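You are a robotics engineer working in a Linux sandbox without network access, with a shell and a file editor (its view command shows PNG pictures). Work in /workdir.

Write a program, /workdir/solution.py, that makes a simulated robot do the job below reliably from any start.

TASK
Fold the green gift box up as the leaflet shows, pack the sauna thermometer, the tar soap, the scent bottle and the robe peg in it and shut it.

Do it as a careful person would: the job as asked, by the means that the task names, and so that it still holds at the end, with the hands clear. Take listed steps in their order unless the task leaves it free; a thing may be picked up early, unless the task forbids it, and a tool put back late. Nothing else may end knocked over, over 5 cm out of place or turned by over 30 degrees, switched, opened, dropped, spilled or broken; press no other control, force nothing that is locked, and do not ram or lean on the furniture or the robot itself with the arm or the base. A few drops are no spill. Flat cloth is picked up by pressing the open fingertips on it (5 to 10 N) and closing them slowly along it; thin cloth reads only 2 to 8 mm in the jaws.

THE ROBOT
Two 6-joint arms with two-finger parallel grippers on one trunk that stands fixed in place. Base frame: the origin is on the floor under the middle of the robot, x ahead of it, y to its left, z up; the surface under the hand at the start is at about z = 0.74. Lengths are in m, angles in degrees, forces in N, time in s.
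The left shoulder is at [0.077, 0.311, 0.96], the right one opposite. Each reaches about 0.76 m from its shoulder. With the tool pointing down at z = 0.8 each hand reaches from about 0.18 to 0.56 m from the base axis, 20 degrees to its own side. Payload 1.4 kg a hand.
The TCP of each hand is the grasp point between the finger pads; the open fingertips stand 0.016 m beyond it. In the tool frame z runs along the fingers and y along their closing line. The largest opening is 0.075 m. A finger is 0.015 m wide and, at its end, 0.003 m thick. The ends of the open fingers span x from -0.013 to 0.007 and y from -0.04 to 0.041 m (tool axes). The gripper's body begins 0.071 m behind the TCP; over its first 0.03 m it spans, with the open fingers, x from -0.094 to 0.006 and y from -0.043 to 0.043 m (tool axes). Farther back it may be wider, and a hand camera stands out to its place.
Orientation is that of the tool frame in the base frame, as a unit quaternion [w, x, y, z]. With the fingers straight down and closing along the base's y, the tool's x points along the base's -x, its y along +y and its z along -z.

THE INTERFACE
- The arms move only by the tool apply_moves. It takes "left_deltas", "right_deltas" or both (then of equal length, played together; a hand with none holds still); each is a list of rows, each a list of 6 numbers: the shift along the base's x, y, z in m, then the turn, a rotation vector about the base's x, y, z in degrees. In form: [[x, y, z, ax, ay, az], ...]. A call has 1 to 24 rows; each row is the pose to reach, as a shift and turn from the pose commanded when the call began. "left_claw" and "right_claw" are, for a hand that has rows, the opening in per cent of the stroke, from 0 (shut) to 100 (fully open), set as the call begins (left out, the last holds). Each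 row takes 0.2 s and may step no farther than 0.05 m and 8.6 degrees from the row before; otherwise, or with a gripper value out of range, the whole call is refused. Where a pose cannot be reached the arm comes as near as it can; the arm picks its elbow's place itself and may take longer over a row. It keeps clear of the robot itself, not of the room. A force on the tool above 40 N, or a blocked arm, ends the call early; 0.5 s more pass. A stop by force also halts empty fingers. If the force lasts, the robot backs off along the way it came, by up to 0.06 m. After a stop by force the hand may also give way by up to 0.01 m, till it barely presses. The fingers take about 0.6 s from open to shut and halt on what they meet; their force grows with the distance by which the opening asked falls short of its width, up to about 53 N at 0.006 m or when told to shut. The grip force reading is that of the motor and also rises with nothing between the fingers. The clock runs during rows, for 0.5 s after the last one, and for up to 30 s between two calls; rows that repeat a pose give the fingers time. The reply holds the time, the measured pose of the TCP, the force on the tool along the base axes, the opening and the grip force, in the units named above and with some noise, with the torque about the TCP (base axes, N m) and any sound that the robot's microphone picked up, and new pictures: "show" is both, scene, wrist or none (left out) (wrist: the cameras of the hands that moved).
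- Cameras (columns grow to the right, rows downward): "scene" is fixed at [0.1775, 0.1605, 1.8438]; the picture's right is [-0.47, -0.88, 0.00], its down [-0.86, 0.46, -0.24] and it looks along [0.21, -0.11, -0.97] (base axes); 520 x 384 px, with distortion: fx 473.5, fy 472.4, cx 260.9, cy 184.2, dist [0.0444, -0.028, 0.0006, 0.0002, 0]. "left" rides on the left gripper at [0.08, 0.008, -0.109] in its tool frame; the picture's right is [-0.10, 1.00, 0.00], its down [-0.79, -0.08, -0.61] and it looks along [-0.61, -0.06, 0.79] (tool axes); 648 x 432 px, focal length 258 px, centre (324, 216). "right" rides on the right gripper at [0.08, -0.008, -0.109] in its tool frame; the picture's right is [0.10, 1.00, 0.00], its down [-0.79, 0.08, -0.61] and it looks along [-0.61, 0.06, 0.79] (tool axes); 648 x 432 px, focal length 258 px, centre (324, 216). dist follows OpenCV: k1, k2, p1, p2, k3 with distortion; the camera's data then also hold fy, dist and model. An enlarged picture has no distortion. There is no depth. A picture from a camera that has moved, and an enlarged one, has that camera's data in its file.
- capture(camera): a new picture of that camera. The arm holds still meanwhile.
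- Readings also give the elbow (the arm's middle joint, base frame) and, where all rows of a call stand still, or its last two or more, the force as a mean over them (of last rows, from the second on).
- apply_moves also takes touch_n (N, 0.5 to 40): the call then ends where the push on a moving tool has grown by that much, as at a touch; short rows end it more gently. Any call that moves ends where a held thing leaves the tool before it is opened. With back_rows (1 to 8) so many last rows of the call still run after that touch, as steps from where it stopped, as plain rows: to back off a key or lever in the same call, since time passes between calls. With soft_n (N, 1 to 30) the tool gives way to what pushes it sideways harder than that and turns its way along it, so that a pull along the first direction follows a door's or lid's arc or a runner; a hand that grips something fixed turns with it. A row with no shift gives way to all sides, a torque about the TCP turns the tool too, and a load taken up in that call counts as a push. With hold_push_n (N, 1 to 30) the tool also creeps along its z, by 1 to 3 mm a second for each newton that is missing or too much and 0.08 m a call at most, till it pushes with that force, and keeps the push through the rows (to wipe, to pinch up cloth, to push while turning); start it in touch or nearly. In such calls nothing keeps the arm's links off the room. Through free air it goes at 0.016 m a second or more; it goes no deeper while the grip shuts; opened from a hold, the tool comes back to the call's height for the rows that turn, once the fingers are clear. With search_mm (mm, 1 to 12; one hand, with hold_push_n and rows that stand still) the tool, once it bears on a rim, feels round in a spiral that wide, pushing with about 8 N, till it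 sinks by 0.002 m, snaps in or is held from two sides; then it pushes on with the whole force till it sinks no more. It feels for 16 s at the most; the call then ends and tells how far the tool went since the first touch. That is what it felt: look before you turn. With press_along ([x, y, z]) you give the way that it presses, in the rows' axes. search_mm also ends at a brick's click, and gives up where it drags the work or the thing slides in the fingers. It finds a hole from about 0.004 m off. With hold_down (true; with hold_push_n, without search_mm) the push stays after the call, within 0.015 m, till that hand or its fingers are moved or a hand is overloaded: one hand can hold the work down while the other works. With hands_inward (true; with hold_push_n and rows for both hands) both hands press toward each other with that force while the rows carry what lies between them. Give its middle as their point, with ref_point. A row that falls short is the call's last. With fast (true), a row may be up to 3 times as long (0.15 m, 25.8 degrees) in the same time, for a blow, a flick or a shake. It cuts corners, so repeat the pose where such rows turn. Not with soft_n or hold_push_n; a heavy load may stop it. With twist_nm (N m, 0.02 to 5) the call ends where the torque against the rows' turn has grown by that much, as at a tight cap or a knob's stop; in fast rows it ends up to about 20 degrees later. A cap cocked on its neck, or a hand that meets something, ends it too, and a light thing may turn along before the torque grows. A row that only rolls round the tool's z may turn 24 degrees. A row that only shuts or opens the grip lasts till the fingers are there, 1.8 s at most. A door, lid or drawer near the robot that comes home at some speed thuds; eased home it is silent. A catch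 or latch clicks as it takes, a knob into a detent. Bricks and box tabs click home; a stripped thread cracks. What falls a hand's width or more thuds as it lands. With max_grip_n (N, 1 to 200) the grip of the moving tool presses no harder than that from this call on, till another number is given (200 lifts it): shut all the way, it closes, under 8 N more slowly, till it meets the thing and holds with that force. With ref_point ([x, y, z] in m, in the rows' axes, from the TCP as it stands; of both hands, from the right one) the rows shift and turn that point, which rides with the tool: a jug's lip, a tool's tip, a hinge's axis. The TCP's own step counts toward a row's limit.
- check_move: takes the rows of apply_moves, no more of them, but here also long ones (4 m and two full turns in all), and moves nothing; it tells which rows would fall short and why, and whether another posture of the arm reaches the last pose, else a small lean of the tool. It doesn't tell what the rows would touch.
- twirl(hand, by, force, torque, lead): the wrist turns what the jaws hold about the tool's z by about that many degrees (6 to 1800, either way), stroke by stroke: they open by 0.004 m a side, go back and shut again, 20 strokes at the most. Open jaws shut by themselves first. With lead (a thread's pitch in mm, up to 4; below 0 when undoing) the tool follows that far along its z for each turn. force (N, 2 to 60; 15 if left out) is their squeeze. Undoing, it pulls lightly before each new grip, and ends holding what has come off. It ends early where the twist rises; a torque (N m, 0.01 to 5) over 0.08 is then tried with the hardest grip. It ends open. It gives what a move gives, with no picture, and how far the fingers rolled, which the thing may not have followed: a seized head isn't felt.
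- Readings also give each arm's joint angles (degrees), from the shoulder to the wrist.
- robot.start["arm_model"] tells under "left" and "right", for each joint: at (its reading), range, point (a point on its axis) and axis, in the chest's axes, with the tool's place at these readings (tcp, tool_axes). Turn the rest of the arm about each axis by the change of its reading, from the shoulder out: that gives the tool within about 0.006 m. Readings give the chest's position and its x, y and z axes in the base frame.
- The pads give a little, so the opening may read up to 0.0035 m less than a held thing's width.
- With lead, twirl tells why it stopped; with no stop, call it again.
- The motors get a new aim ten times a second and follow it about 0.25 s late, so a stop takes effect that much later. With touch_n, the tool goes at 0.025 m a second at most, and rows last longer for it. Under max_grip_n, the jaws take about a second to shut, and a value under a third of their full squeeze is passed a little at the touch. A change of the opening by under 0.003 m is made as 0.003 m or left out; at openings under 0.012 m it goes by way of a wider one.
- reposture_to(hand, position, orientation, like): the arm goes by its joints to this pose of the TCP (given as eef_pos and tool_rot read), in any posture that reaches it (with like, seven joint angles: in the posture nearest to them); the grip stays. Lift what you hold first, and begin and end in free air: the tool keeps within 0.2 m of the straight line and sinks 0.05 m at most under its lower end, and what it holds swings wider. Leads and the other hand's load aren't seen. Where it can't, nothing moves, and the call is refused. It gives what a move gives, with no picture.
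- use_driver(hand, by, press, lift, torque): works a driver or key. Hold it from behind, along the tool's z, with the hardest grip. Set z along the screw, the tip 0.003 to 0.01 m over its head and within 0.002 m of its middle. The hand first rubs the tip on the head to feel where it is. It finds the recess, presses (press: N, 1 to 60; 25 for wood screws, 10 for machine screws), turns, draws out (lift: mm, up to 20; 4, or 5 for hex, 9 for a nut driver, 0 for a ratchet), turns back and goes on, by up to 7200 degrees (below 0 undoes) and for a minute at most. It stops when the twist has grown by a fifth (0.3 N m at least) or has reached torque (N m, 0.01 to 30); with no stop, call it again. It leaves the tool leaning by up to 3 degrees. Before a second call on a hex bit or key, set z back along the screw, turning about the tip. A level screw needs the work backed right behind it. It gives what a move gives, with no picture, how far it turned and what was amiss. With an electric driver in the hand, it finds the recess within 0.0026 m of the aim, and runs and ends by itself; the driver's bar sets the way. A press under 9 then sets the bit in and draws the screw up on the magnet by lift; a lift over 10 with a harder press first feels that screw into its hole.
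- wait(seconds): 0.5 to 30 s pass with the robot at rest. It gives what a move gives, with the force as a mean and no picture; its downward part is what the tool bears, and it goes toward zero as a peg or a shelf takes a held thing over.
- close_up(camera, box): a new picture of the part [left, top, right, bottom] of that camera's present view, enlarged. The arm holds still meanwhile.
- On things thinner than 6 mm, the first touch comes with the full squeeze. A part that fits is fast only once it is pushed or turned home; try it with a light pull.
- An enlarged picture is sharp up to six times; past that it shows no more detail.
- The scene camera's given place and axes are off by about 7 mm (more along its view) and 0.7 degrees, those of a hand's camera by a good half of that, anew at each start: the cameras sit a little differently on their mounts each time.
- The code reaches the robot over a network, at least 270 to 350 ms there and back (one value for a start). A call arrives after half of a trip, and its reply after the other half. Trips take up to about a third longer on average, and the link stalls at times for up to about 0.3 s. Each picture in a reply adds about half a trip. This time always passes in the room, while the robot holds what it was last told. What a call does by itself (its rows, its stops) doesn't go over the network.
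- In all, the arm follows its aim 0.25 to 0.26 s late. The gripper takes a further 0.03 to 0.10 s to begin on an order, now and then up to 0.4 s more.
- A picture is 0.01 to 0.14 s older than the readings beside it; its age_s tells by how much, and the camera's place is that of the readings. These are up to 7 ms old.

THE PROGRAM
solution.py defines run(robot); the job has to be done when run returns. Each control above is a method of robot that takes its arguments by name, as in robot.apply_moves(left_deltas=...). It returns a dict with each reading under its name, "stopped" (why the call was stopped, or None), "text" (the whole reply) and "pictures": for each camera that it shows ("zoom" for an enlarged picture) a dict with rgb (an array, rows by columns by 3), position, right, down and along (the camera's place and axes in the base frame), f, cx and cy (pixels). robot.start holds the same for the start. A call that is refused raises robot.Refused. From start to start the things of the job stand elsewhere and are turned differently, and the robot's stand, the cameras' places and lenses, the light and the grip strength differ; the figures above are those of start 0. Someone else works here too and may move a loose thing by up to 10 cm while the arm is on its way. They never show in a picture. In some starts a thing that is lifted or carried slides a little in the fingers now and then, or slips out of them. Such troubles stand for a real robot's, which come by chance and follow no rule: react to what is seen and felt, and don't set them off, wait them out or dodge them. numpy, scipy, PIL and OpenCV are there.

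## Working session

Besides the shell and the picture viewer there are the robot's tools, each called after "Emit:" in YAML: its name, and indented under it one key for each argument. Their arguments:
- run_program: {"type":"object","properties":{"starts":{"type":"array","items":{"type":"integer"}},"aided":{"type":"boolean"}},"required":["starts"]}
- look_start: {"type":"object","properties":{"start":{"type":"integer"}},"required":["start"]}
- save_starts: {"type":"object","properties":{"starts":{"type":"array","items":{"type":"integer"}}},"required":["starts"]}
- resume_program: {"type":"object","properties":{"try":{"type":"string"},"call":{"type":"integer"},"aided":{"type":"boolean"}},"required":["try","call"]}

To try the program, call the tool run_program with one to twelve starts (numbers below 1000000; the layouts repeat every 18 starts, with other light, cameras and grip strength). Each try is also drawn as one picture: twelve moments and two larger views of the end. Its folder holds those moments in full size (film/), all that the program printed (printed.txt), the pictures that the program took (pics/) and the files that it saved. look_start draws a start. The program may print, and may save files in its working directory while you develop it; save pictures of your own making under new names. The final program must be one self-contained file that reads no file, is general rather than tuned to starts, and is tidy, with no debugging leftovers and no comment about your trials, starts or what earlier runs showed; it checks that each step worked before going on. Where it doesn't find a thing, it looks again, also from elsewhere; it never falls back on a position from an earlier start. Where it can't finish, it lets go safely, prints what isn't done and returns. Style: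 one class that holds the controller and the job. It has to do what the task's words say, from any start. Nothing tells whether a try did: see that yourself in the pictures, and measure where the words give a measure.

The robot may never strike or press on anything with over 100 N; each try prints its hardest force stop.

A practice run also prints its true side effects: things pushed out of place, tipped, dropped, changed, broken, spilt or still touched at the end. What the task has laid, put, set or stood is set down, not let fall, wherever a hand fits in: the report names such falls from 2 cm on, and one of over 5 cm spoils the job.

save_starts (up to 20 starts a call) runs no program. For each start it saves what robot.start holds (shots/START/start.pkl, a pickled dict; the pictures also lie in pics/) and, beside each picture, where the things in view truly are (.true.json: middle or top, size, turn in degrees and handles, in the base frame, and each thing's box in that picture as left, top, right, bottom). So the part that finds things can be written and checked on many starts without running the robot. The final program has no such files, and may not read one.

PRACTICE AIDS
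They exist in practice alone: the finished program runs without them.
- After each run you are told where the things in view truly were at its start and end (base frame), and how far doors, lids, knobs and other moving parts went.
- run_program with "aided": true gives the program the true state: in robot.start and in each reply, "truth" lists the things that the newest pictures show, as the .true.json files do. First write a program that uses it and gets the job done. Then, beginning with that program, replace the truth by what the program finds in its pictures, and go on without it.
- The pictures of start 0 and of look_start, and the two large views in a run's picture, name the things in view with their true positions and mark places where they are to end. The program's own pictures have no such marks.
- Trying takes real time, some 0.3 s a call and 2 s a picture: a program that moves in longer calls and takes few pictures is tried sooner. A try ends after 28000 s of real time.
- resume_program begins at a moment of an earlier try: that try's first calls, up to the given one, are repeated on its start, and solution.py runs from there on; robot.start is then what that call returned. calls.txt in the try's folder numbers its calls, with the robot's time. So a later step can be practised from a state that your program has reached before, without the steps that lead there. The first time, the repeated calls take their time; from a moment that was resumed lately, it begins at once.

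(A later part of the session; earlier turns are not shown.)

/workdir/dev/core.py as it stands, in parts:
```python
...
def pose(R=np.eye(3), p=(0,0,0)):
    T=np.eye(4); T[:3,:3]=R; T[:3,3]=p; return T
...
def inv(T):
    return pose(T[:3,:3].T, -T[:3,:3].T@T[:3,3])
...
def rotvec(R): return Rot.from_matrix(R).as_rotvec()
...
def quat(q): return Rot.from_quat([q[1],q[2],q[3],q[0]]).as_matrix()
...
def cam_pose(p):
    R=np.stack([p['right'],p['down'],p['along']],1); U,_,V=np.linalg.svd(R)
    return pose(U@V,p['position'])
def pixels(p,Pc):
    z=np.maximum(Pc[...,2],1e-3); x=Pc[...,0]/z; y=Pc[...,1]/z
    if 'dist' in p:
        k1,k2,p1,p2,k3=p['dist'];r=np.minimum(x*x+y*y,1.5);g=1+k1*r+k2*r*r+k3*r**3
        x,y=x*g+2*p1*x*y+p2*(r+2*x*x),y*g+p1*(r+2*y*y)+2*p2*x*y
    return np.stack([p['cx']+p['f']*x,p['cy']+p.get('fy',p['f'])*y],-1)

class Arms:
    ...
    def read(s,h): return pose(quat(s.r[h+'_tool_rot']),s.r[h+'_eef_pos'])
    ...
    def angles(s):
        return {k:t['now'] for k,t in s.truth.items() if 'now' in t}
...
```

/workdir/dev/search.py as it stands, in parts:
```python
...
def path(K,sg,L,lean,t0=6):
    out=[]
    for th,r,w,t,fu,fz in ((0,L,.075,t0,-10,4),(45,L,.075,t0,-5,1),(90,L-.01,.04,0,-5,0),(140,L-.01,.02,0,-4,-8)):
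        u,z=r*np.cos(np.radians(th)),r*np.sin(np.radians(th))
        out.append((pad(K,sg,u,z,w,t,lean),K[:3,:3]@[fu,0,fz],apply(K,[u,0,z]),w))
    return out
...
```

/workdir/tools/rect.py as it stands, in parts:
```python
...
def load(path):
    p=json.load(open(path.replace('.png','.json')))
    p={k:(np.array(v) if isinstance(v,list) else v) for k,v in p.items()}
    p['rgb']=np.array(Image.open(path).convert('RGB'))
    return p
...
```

```bash
cd /workdir; python3 - <<'E'
import pickle,numpy as np,sys
sys.path.insert(0,'dev')
from core import *
for i in (0,1,3,9,11,17):
    st=pickle.load(open(f'shots/{i}/start.pkl','rb'))
    for h in ('left','right'):
        p=st['pictures'][h]; E=inv(pose(quat(st[h+'_tool_rot']),st[h+'_eef_pos']))@cam_pose(p)
        print(i,h,p['rgb'].shape,{k:v for k,v in p.items() if k not in('rgb','position','right','down','along')},E[:3,3],np.degrees(rotvec(E[:3,:3])).round(1),np.round(st[h+'_eef_pos'],2),p['rgb'][350:420,240:400].reshape(-1,3).mean(0).round())
print(st['arm_model']['left'])
print(st['text'][:300])
E
grep -h "out of reach" runs/*/printed.txt | sort | uniq | awk 'length>200' | cut -c1-420 | head -4
```

```text
0 left (432, 648, 3) {'f': 257.6, 'cx': 324.0, 'cy': 216.0, 'age_s': 0.014} [ 0.0801  0.0073 -0.1097] [-28.5 -31.4  91.9] [0.34 0.51 0.95] [58. 61. 61.]
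0 right (432, 648, 3) {'f': 257.6, 'cx': 324.0, 'cy': 216.0, 'age_s': 0.047} [ 0.0785 -0.0081 -0.1096] [-30.5 -27.8  81.2] [ 0.35 -0.18  0.95] [46. 44. 43.]
1 left (432, 648, 3) {'f': 257.6, 'cx': 324.0, 'cy': 216.0, 'age_s': 0.023} [ 0.0795  0.0074 -0.1093] [-28.4 -31.4  91.8] [0.32 0.12 0.95] [70. 66. 61.]
1 right (432, 648, 3) {'f': 257.6, 'cx': 324.0, 'cy': 216.0, 'age_s': 0.038} [ 0.0792 -0.006  -0.1093] [-30.6 -27.7  81.1] [ 0.35 -0.17  0.95] [66. 62. 55.]
3 left (432, 648, 3) {'f': 257.6, 'cx': 324.0, 'cy': 216.0, 'age_s': 0.04} [ 0.0802  0.0086 -0.1094] [-28.5 -31.4  91.7] [0.31 0.13 0.99] [58. 55. 54.]
3 right (432, 648, 3) {'f': 257.6, 'cx': 324.0, 'cy': 216.0, 'age_s': 0.031} [ 0.0816 -0.0091 -0.1096] [-30.6 -27.7  80.9] [ 0.34 -0.51  0.95] [51. 48. 47.]
9 left (432, 648, 3) {'f': 257.6, 'cx': 324.0, 'cy': 216.0, 'age_s': 0.094} [ 0.0803  0.0084 -0.109 ] [-28.5 -31.2  91.7] [0.27 0.05 0.95] [51. 52. 53.]
9 right (432, 648, 3) {'f': 257.6, 'cx': 324.0, 'cy': 216.0, 'age_s': 0.107} [ 0.0811 -0.0087 -0.1092] [-30.5 -27.6  81.1] [ 0.32 -0.23  0.98] [77. 81. 82.]
11 left (432, 648, 3) {'f': 257.6, 'cx': 324.0, 'cy': 216.0, 'age_s': 0.037} [ 0.0804  0.0083 -0.1091] [-28.5 -31.4  91.7] [0.31 0.12 0.95] [61. 61. 61.]
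11 right (432, 648, 3) {'f': 257.6, 'cx': 324.0, 'cy': 216.0, 'age_s': 0.042} [ 0.0805 -0.0085 -0.1077] [-30.6 -27.7  81. ] [ 0.29 -0.16  0.98] [63. 61. 61.]
17 left (432, 648, 3) {'f': 257.6, 'cx': 324.0, 'cy': 216.0, 'age_s': 0.042} [ 0.0802  0.0072 -0.1088] [-28.4 -31.4  91.8] [0.27 0.29 0.99] [60. 58. 56.]
17 right (432, 648, 3) {'f': 257.6, 'cx': 324.0, 'cy': 216.0, 'age_s': 0.037} [ 0.079  -0.0061 -0.1093] [-30.5 -27.8  81.1] [ 0.32 -0.35  0.95] [57. 57. 57.]
{'at': [2.99, -3.73, 0.0, 105.93, 77.9, 90.33, 2.96], 'range': [[-148.0, 173.0], [-88.0, 118.0], [0.0, 0.0], [2.0, 175.0], [-88.0, 88.0], [2.0, 178.0], [-118.0, 118.0]], 'point': [[0.06, 0.3, -0.0409], [0.08, 0.2989, 0.0], [0.08, 0.2989, 0.0], [0.0628, 0.2998, 0.2634], [0.3146, 0.2867, 0.2703], [0.3539, 0.2846, 0.1963], [0.3144, 0.2869, 0.161]], 'axis': [[0.0, 0.0, -1.0], [0.0522, 0.9986, 0.0], [0.0, 0.0, 0.0], [0.0522, 0.9986, 0.0], [0.0522, 0.9986, 0.0], [0.9986, -0.0522, -0.0016], [0.0013, -0.0059, 1.0]], 'slides': [False, False, False, False, False, False, False], 'tcp': [0.2703, 0.2877, 0.0301], 'tool_axes': [[-1.0, 0.0006, 0.0013], [0.0006, 1.0, 0.0059], [-0.0013, 0.0059, -1.0]]}
t: 0.0
left_eef_pos: [0.2703, 0.288, 0.9901]
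left_tool_rot: [-0.001, 0.0, 1.0, 0.003]
left_contact_force: [0.0, 0.4, 0.2]
left_ft_torque: [-0.01, 0.01, 0.0]
left_grip_width: 0.0749
left_finger_force: 0.0
left_joint angles: [3.0, -3.7, 0.0, 105.9, 77.9, 90.3, 3.0]
left_elbow: [0.0631, 0.3, 1.2231]
ri
   TEXT ["right hand out of reach, approached as far as the arm can: row 2 (row 2: the arm would meet the robot's body; short by 0.004 m and 1.0 degrees)", 'stopped in row 3 (right hand): the arm was blocked (hand on something outside); the commanded pose is now the measured one']
   TEXT ["right hand out of reach, approached as far as the arm can: row 4 (row 4: the arm would meet the robot's body; short by 0.003 m and 0.0 degrees)", 'stopped in row 5 (right hand): the force on the tool passed its limit at 40 N (the readings are from after the stop); the commanded pose is now the measured one']
   TEXT ["right hand out of reach, approached as far as the arm can: row 4 (row 4: the arm would meet the robot's body; short by 0.004 m and 2.0 degrees)", 'stopped in row 4 (right hand): the arm was blocked (hand on something outside); the commanded pose is now the measured one']
```

```bash
mkdir -p /workdir/src; cd /workdir/src; cat > 10_head.py <<'E'
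"""Folds the green gift box as its leaflet shows, packs four things in it and shuts it.

Lengths are in m, angles in degrees, forces in N. The job is planned for a blank whose lid lies to the
robot's right; for one that lies the other way round, the robot's readings and moves are mirrored.
The box frame has its origin on the table under the middle of the floor, y toward the lid and x toward
the robot. A hand's pose is that of the point between its fingertips.
"""
from types import SimpleNamespace

import cv2
import numpy as np
from scipy import ndimage
from scipy.optimize import least_squares

X, Y, Z = np.eye(3)
L, R = 'left', 'right'


def unit(v):
    return np.asarray(v, float) / np.linalg.norm(v)


def sincos(angle):
    return np.sin(np.radians(angle)), np.cos(np.radians(angle))


def rotation(rotvec):
    return cv2.Rodrigues(np.radians(np.asarray(rotvec, float)))[0]


def rotvec(matrix):
    return np.degrees(cv2.Rodrigues(np.ascontiguousarray(matrix[:3, :3]))[0].ravel())


def pose(turn=np.eye(3), place=(0, 0, 0)):
    frame = np.eye(4)
    frame[:3, :3], frame[:3, 3] = turn, place
    return frame


def shift(x, y, z):
    return pose(place=(x, y, z))


def about(point, axis, angle):
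    turn = rotation(axis * angle)
    return pose(turn, point - turn @ point)


def inverse(frame):
    return pose(frame[:3, :3].T, -frame[:3, :3].T @ frame[:3, 3])


def apply(frame, points):
    return np.asarray(points, float) @ frame[:3, :3].T + frame[:3, 3]


def blend(start, end, part):
    turn = rotation(rotvec(end @ inverse(start)) * part) @ start[:3, :3]
    return pose(turn, start[:3, 3] * (1 - part) + end[:3, 3] * part)


def apart(a, b):
    """The distance and the angle between two poses."""
    return np.linalg.norm(a[:3, 3] - b[:3, 3]), np.linalg.norm(rotvec(a @ inverse(b)))


def heading(vector):
    return np.degrees(np.arctan2(vector[1], vector[0]))


def on_table(x, y, yaw):
    return pose(rotation(Z * yaw), (x, y, TABLE))


def tool(place, yaw=0, tilt=0, toward=0):
    """Fingers down, turned by yaw, then tilted so that they point toward the given heading."""
    sin, cos = sincos(toward)
    return pose(rotation([sin * tilt, -cos * tilt, 0]) @ rotation(Z * yaw) @ np.diag([-1., 1, -1]), place)


def pushing(frame, force, point=None, torque=0):
    """An aim for a hand: a pose with the wrench that the hand is to exert there."""
    lever = np.zeros(3) if point is None else point - frame[:3, 3]
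    return frame, np.r_[force, np.cross(lever, force) + torque]


def project(points):
    """Pixels of points that are given in a hand camera's frame."""
    return CENTRE + FOCAL * points[..., :2] / np.maximum(points[..., 2:], 1e-3)


def in_picture(pixels, border=2):
    return ((pixels > border) & (pixels < 2 * CENTRE - border)).all(-1)


def sample(image, pixels):
    spots = (pixels - .5).astype(np.float32).reshape(len(pixels), -1, 2)
    values = cv2.remap(image, spots, None, cv2.INTER_LINEAR, borderMode=cv2.BORDER_REPLICATE)
    return values.reshape(pixels.shape[:-1] + image.shape[2:])


def greenness(rgb):
    return (rgb[..., 1] - rgb[..., 0]) / (rgb[..., 1] + rgb[..., 0] + 12)


def blank_panels():
    """The blank's panels: parent, a point on the crease, the crease's axis and the outline."""
    def mirrored(outline):
        return [(-x, y) for x, y in outline][::-1]

    def whole(half):
        return half + mirrored(half)

    panels = {
        'floor': (None, (0, 0), X, whole([(101.5, -81.5), (101.5, 81.5)])),
        'front wall': ('floor', (0, -81.5), -X, whole([(103.6, -129.6), (103.6, -86), (101.5, -81.5)])),
        'wall top': ('front wall', (0, -129.6), -X, whole([(99.3, -136.3), (99.7, -129.6)])),
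        'inner wall': ('wall top', (0, -136.3), -X,
                       whole([(39, -183), (41, -186), (72, -186), (74, -183), (96.5, -183), (99.3, -136.3)])),
        'back wall': ('floor', (0, 81.5), X, whole([(101.5, 81.5), (101.5, 129.7)])),
        'lid': ('back wall', (0, 129.7), X, whole([(97.7, 129.7), (97.7, 282.7)])),
        'flap': ('lid', (0, 282.7), X, whole([(92, 282.7), (80.5, 322.4)]))}
    for sign, end, order in ((1, 'near ', list), (-1, 'far ', mirrored)):
        panels[end + 'side'] = ('floor', (101.5 * sign, 0), -Y * sign,
                                order([(101.5, -79), (150, -79), (150, 79), (101.5, 79)]))
        panels[end + 'front ear'] = (end + 'side', (0, -78.2), -X, order(
            [(105.2, -138.6), (138.4, -138.6), (148.2, -119.5), (148.2, -79), (105.2, -79)]))
        panels[end + 'back ear'] = (end + 'side', (0, 78.2), X, order(
            [(105, 79), (148.2, 79), (148.2, 114.5), (138, 133.7), (105, 133.7)]))
        panels[end + 'wing'] = ('lid', (97.2 * sign, 0), -Y * sign, order(
            [(97.7, 136.3), (105, 137.5), (113, 142.5), (121, 151), (129, 163.5), (137.2, 179.5),
             (137.2, 261), (97.7, 276)]))
    return {name: SimpleNamespace(parent=parent, pivot=np.r_[np.divide(pivot, 1000), CARD / 2], axis=axis,
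                                  outline=np.divide(outline, 1000))
            for name, (parent, pivot, axis, outline) in panels.items()}


def panel_frames(angles):
    """Where each panel lies in the box frame with its creases folded by the given angles."""
    frames = {None: np.eye(4)}
    for name, panel in PANELS.items():
        frames[name] = frames[panel.parent] @ about(panel.pivot, panel.axis, angles.get(name, 0))
    return frames


def hand_spheres():
    """Spheres (x, y, z, radius) that cover an open gripper and its camera."""
    fingers = [(x, side * (.0375 + radius), -depth, radius) for side in (1, -1)
               for depth, radius in ((.004, .002), (.02, .004), (.04, .008), (.06, .012))
               for x in np.linspace(.006 - radius, radius - .007 - 1.2 * depth, 2 + int(depth / .02))]
    body = [(x, y, -.095, .018) for x in np.linspace(-.085, -.012, 4) for y in np.linspace(-.042, .042, 4)]
    wrist = [(-.044, 0, z, .034) for z in (-.13, -.155, -.18)]
    camera = [(.085, y, -.13, .022) for y in (-.012, .012)] + [(x, 0, -.15, .012) for x in (0, .025, .05)]
    return np.array(fingers + body + wrist + camera)


TABLE = 0.74
CARD = 0.003
PANELS = blank_panels()

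STROKE = 0.075
TIP = shift(0, 0, .016)
APEX = np.array([.0063, .0018, .0152])
SPHERES = hand_spheres()
MIRROR = np.diag([1., -1, 1, 1])
MOUNT = {L: pose(rotation([-28.43, -31.37, 91.74]), (.08, .008, -.1092))}
MOUNT[R] = MIRROR @ MOUNT[L] @ np.diag([-1., 1, 1, 1])
FOCAL, CENTRE = 257.6, np.array([324., 216.])
SIDE = {L: 1, R: -1}

# The joints: which readings they are, their give in degrees per N m (motor, and gears beyond the
# reading), their friction band and play, and their droop, in degrees.
JOINTS = [0, 1, 3, 4, 5, 6]
MOTOR_GIVE = np.degrees(1 / np.array([80, 80, 80, 10, 10, 10]))
GEAR_GIVE = np.array([.02, .02, .02, .7, .7, .7])
BAND = np.array([.25, .85, .45, .42, .45, .42])
PLAY = np.array([.15, .06, .04, .04, .07, .05])
DROOP = np.array([0, .15, 0, 0, 0, 0])
E
cat > 20_arms.py <<'E'


class BoxPacker:
    """The arms' controller, the seeing and the job."""

    def __init__(self, robot):
        self.robot = robot
        self.reply = robot.start
        self.box = None
        self.angles = dict.fromkeys(PANELS, 0.)
        self.leaflet = None
        self.set_up_arms(mirrored=False)

    # ------------------------------------------------------------------ the arms' model

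    def set_up_arms(self, mirrored):
        start = self.robot.start
        self.mirrored = mirrored
        self.flip = MIRROR if mirrored else np.eye(4)
        chest = self.flip @ pose(np.array(start['chest axes']).T, start['chest position'])
        self.arms = {}
        for hand, name in zip((L, R), (R, L) if mirrored else (L, R)):
            model = start['arm_model'][name]
            points = apply(chest, np.array(model['point'])[JOINTS])
            axes = np.array([unit(chest[:3, :3] @ model['axis'][j]) for j in JOINTS]) * self.flip[1, 1]
            twists = np.zeros((6, 4, 4))
            twists[:, :3, :3] = np.cross(np.eye(3), axes[:, None])
            twists[:, :3, 3] = np.cross(points, axes)
            left, _, right = np.linalg.svd(np.array(model['tool_axes']).T)
            self.arms[hand] = arm = SimpleNamespace(
                name=name, points=points, axes=axes, twists=twists, zero=np.array(model['at'])[JOINTS],
                limits=np.array(model['range'])[JOINTS], offset=np.zeros(6), base=np.eye(4), mount=MOUNT[hand],
                tcp=chest @ pose(left @ right, model['tcp']) @ self.flip,
                white=start['pictures'][name]['rgb'][350:420, 240:400].mean((0, 1)))
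            arm.home = arm.zero
            arm.home = self.solve(hand, tool([.33, .25 * SIDE[hand], .88]))
        self.take_reply(self.reply)
        self.restart()

    def chain(self, hand, joints):
        """The TCP's pose, and each joint's place and axis, at these joint angles."""
        arm = self.arms[hand]
        sin, cos = sincos((joints - arm.zero)[:, None, None])
        frames = [np.eye(4)]
        for step in np.eye(4) + sin * arm.twists + (1 - cos) * arm.twists @ arm.twists:
            frames.append(frames[-1] @ step)
        frames = np.array(frames)
        points = (frames[1:, :3, :3] @ arm.points[..., None])[..., 0] + frames[1:, :3, 3]
        return frames[6] @ arm.tcp, points, (frames[1:, :3, :3] @ arm.axes[..., None])[..., 0]

    def forward(self, hand, joints):
        return self.arms[hand].base @ self.chain(hand, joints)[0] @ TIP

    def solve(self, hand, goal, joints=None, spare=2):
        """The joint angles that bring the hand to a pose, or None."""
        arm = self.arms[hand]
        goal = inverse(arm.base) @ goal @ inverse(TIP)
        joints = arm.home if joints is None else joints
        low, high = (arm.limits + arm.offset[:, None] + [spare, -spare]).T
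        for _ in range(50):
            tcp, points, axes = self.chain(hand, joints)
            error = np.r_[goal[:3, 3] - tcp[:3, 3], .2 * np.radians(rotvec(goal @ inverse(tcp)))]
            if np.abs(error).max() < 3e-5:
                return joints
            slopes = np.c_[np.cross(axes, tcp[:3, 3] - points), .2 * axes]
            step = np.degrees(np.linalg.solve(slopes @ slopes.T + 1e-4 * np.eye(6), slopes @ error))
            joints = np.clip(joints + step * min(1, 20 / np.abs(step).max()), low, high)
        return None

    def loads(self, hand, joints, wrench):
        """The joints' torques under a wrench at the fingertips, and how far the hand's weight bends them."""
        tcp, points, axes = self.chain(hand, joints)
        torques = np.cross(axes, (tcp @ TIP)[:3, 3] - points) @ wrench[:3] + axes @ wrench[3:]
        lever = points[4] + apply(tcp, [-.044, 0, -.1]) - 2 * points[3]
        return torques, np.eye(6)[3] * GEAR_GIVE[3] * (axes[3] @ np.cross(lever, -6.87 * Z))

    def command(self, hand, joints, wrench, lean=0):
        """The pose to ask for, so that the soft arm comes to these joint angles and exerts the wrench."""
        torques, sag = self.loads(hand, joints, wrench)
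        ahead = torques * (MOTOR_GIVE + GEAR_GIVE) + (BAND + PLAY) * lean - sag - DROOP
        return self.chain(hand, joints - self.arms[hand].offset + ahead)[0]

    def posture(self, hand):
        """The joint angles as read, less their give, and the pose's small rest beyond the model."""
        arm = self.arms[hand]
        torques, sag = self.loads(hand, arm.read_joints, arm.wrench)
        joints = arm.read_joints + sag - PLAY * arm.lean - GEAR_GIVE * torques
        return joints, inverse(self.chain(hand, arm.read_joints)[0]) @ arm.read

    def placed(self, hand, posture):
        """Where the TCP truly is in a posture."""
        arm = self.arms[hand]
        return arm.base @ self.chain(hand, posture[0] + arm.offset)[0] @ posture[1]

    def tip(self, hand):
        return self.placed(hand, self.posture(hand)) @ TIP

    def goal(self, hand):
        return self.forward(hand, self.arms[hand].joints)

    def body(self, hand, joints):
        """Spheres that cover the hand and the forearm."""
        tcp, points, _ = self.chain(hand, joints)
        links = np.r_[np.linspace(points[4], points[3], 3), np.linspace(points[3], points[2], 6)[1:]]
        return np.r_[np.c_[apply(tcp @ TIP, SPHERES[:, :3]), SPHERES[:, 3]], np.c_[links, np.full(8, .036)]]

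    def clearance(self, hand, joints):
        """How far the hand is from the robot's platform and from the leaflet."""
        def to_block(points, low, high):
            outside = np.maximum(low - points, points - high)
            return np.linalg.norm(np.maximum(outside, 0), axis=1) + np.minimum(outside.max(1), 0)

        spheres = self.body(hand, joints)
        gaps = to_block(spheres[:, :3], np.array([-.2, -.44, .8]), np.array([.16, .44, .85]))
        if self.leaflet is not None:
            gaps = np.minimum(gaps, to_block(apply(inverse(self.leaflet), spheres[:, :3]), *LEAFLET))
        return (gaps - spheres[:, 3]).min()

    def reaches(self, hand, goal, room=.012):
        joints = self.solve(hand, goal, spare=5)
        return joints is not None and joints[2] < 152 and self.clearance(hand, joints) > room

    # ------------------------------------------------------------------ moving

    def take_reply(self, reply):
        self.reply = reply
        for arm in self.arms.values():
            real, *vector = unit(reply[arm.name + '_tool_rot'])
            turn = rotation(unit(vector) * 2 * heading([real, np.linalg.norm(vector)]))
            arm.read = self.flip @ pose(turn, reply[arm.name + '_eef_pos']) @ self.flip
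            arm.read_joints = np.array(reply[arm.name + '_joint angles'])[JOINTS]
            arm.width = reply[arm.name + '_grip_width']

    def restart(self):
        """Takes the measured poses for the commanded ones, as the robot does after a stop."""
        for hand, arm in self.arms.items():
            arm.asked, arm.wrench, arm.lean = arm.read, np.zeros(6), np.zeros(6)
            arm.joints = self.posture(hand)[0] + arm.offset

    def anchor(self, hand):
        """Makes the commanded pose known again by asking for it outright."""
        arm = self.arms[hand]
        asked = self.command(hand, arm.joints, np.zeros(6), arm.lean)
        real = self.flip @ asked @ self.flip
        turn = rotvec(real)
        sin, cos = sincos(np.linalg.norm(turn) / 2)
        try:
            self.take_reply(self.robot.reposture_to(
                hand=arm.name, position=real[:3, 3].tolist(), orientation=[cos, *(sin * unit(turn)).tolist()],
                like=self.reply[arm.name + '_joint angles']))
            arm.asked = asked
        except self.robot.Refused:
            pass

    def deltas(self, hand, frames):
        arm = self.arms[hand]
        first = self.flip @ arm.asked @ self.flip
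        rows = [self.flip @ frame @ self.flip for frame in frames]
        return [np.r_[row[:3, 3] - first[:3, 3], rotvec(row @ inverse(first))].tolist() for row in rows]

    def move(self, ways, jaws=None, grip=None, step=.015, turn=6, ramp=6, hold=0, by_joints=False):
        """Moves hands together through their lists of aims, each a pose or a pose with a wrench.

        jaws gives the openings and grip the squeeze. A row is at most step long, turns by turn and
        changes the force by ramp; hold rows stand still at the end.
        """
        paths = {hand: [(self.arms[hand].joints, self.arms[hand].wrench)] for hand in ways}
        for index in range(max(map(len, ways.values()))):
            legs, count = {}, 1
            for hand, way in ways.items():
                aim = way[min(index, len(way) - 1)]
                end, wrench = aim if isinstance(aim, tuple) else (aim, np.zeros(6))
                joints, before = paths[hand][-1]
                start = self.forward(hand, joints)
                distance, angle = apart(start, end)
                count = max(count, distance / step, angle / turn, np.linalg.norm(wrench - before) / ramp)
                legs[hand] = joints, start, end, before, wrench
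            count = int(np.ceil(count - .01))
            for hand, (first, start, end, before, wrench) in legs.items():
                last = self.solve(hand, end) if by_joints else first
                for part in np.arange(1, count + 1) / count:
                    if not by_joints:
                        last = self.solve(hand, blend(start, end, part), last)
                    if last is None:
                        raise RuntimeError(f'a pose is out of the {self.arms[hand].name} hand\'s reach')
                    joints = first + (last - first) * part if by_joints else last
                    paths[hand].append((joints, before + (wrench - before) * part))
        options = {self.arms[hand].name + '_claw': float(np.clip(100 * width / STROKE, 0, 100))
                   for hand, width in (jaws or {}).items()}
        if grip:
            options['max_grip_n'] = grip
        self.send({hand: path[1:] + path[-1:] * hold for hand, path in paths.items()}, options)

    def send(self, paths, options):
        rows = {hand: [self.arms[hand].asked] for hand in paths}
        for points in zip(*paths.values()):
            ahead = {}
            for hand, (joints, wrench) in zip(paths, points):
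                arm = self.arms[hand]
                arm.lean = np.clip(arm.lean + (joints - arm.joints) / .25, -1, 1)
                arm.joints, arm.wrench = joints, wrench
                ahead[hand] = self.command(hand, joints, wrench, arm.lean)
            count = 1 + int(np.max([np.divide(apart(rows[hand][-1], ahead[hand]), (.048, 8.3)) for hand in rows]))
            for hand, row in rows.items():
                row += [blend(row[-1], ahead[hand], part / count) for part in range(1, count + 1)]
        total = len(rows[hand]) - 1
        for part in np.array_split(np.arange(total) + 1, -(-total // 24)):
            for hand, row in rows.items():
                arm = self.arms[hand]
                options[arm.name + '_deltas'] = self.deltas(hand, [row[index] for index in part])
                arm.asked = row[part[-1]]
            self.take_reply(self.robot.apply_moves(**options))
            if self.reply['stopped'] or 'out of reach' in self.reply['text']:
                self.restart()
                raise RuntimeError(self.reply['stopped'] or 'a hand fell short of its pose')

    def go(self, hand, *aims, jaw=None, **options):
        self.move({hand: aims}, None if jaw is None else {hand: jaw}, **options)

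    def raised(self, hand, frame, height):
        """The pose lifted to this height over the table, or as far toward it as the arm reaches."""
        for part in (1, .7, .4):
            lifted = shift(0, 0, max(0, TABLE + height - frame[2, 3]) * part) @ frame
            if self.solve(hand, lifted) is not None:
                return lifted
        return frame

    def travel(self, goals, jaws=None, height=.09, **options):
        """Takes hands to their poses over everything that lies on the table."""
        ways = {hand: [self.raised(hand, self.goal(hand), height), self.raised(hand, goal, height), goal]
                for hand, goal in goals.items()}
        self.move(ways, jaws, **{'grip': 200, 'step': .04, 'turn': 7.5, 'by_joints': True, **options})

    def park(self, *hands):
        self.travel({hand: tool([.3, .42 * SIDE[hand], .93]) for hand in hands})

    def wait(self, seconds):
        self.take_reply(self.robot.wait(seconds=seconds))

    def photo(self, hand):
        """A picture from a hand's camera, white-balanced on the grey gripper."""
        arm = self.arms[hand]
        rgb = self.straightened(hand, self.robot.capture(camera=arm.name)['pictures'][arm.name])
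        return SimpleNamespace(hand=hand, rgb=rgb, posture=self.posture(hand))

    def straightened(self, hand, picture):
        white = self.arms[hand].white
        rgb = picture['rgb'] * (white[1] / white)
        return np.ascontiguousarray(rgb[:, ::-1] if self.mirrored else rgb, np.float32)

    def camera(self, photo):
        return self.placed(photo.hand, photo.posture) @ self.arms[photo.hand].mount
E
cat > /workdir/dev/mk.py <<'E'
"""mk.py [final]: joins src/*.py into dev/sol.py (and solution.py if final)"""
import glob,sys
s=''.join(open(f).read() for f in sorted(glob.glob('/workdir/src/*.py')))
open('/workdir/dev/sol.py','w').write(s)
if len(sys.argv)>1: open('/workdir/solution.py','w').write(s)
E
cd /workdir; python3 dev/mk.py; python3 - <<'E'
import sys,pickle,time; sys.path.insert(0,'dev')
from sol import *
import core
class F: pass
r=F(); r.start=pickle.load(open('shots/1/start.pkl','rb'))
b=BoxPacker(r)
for m in (False,True):
    b.set_up_arms(m)
    for h in (L,R):
        print(m,h,b.arms[h].name,np.round(apart(b.tip(h),b.goal(h)),4),b.tip(h)[:3,3],b.arms[h].home.round())
t=time.time()
for i in range(50): q=b.solve(L,tool([.5,0.1,.75],-90,10,0))
print((time.time()-t)/50,q, np.abs(tool([.3,.1,.8],20,30,50)-core.tool([.3,.1,.8],20,30,50)).max())
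for h in (L,R):
  s=SIDE[h]
  for T in (tool([.30,.2*s,1.0],0,12,180),tool([.36,.2*s,1.0],0,22,0),tool([.26,.47*s,1.0],50*s,0,0),tool([.3,.42*s,.93]),tool([.40,.42*s,1.0],10*s,20,20*s)):
    q=b.solve(h,T); print(q if q is None else (q.round(),round(b.clearance(h,q),3)))
E
```

```text
False left left [0.0006 0.0248] [0.3146 0.116  0.9373] [  9.  13. 110.  58.  90.   9.]
False right right [0.0005 0.0957] [ 0.3537 -0.1676  0.938 ] [  9.  13. 109.  58.  90.   9.]
True left right [0.0005 0.0957] [0.3537 0.1676 0.938 ] [  9.  13. 109.  58.  90.   9.]
True right left [0.0006 0.0248] [ 0.3146 -0.116   0.9373] [  9.  13. 110.  58.  90.   9.]
0.0006143140792846679 [ 30.87    55.2678  73.775   42.341   95.105  -59.5346] 1.1102230246251565e-16
None
(array([20., -1., 98., 62., 97., 19.]), np.float64(0.227))
(array([-42.,   8.,  88.,  84.,  90.,   8.]), np.float64(0.174))
(array([-23.,   8., 103.,  68.,  90., -23.]), np.float64(0.158))
(array([-18.,  10.,  86.,  64.,  91.,  -8.]), np.float64(0.249))
None
(array([20., -1., 98., 62., 97., 19.]), np.float64(0.227))
(array([-42.,   8.,  88.,  84.,  90.,   8.]), np.float64(0.174))
(array([-23.,   8., 103.,  68.,  90., -23.]), np.float64(0.158))
(array([-18.,  10.,  86.,  64.,  91.,  -8.]), np.float64(0.249))
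```

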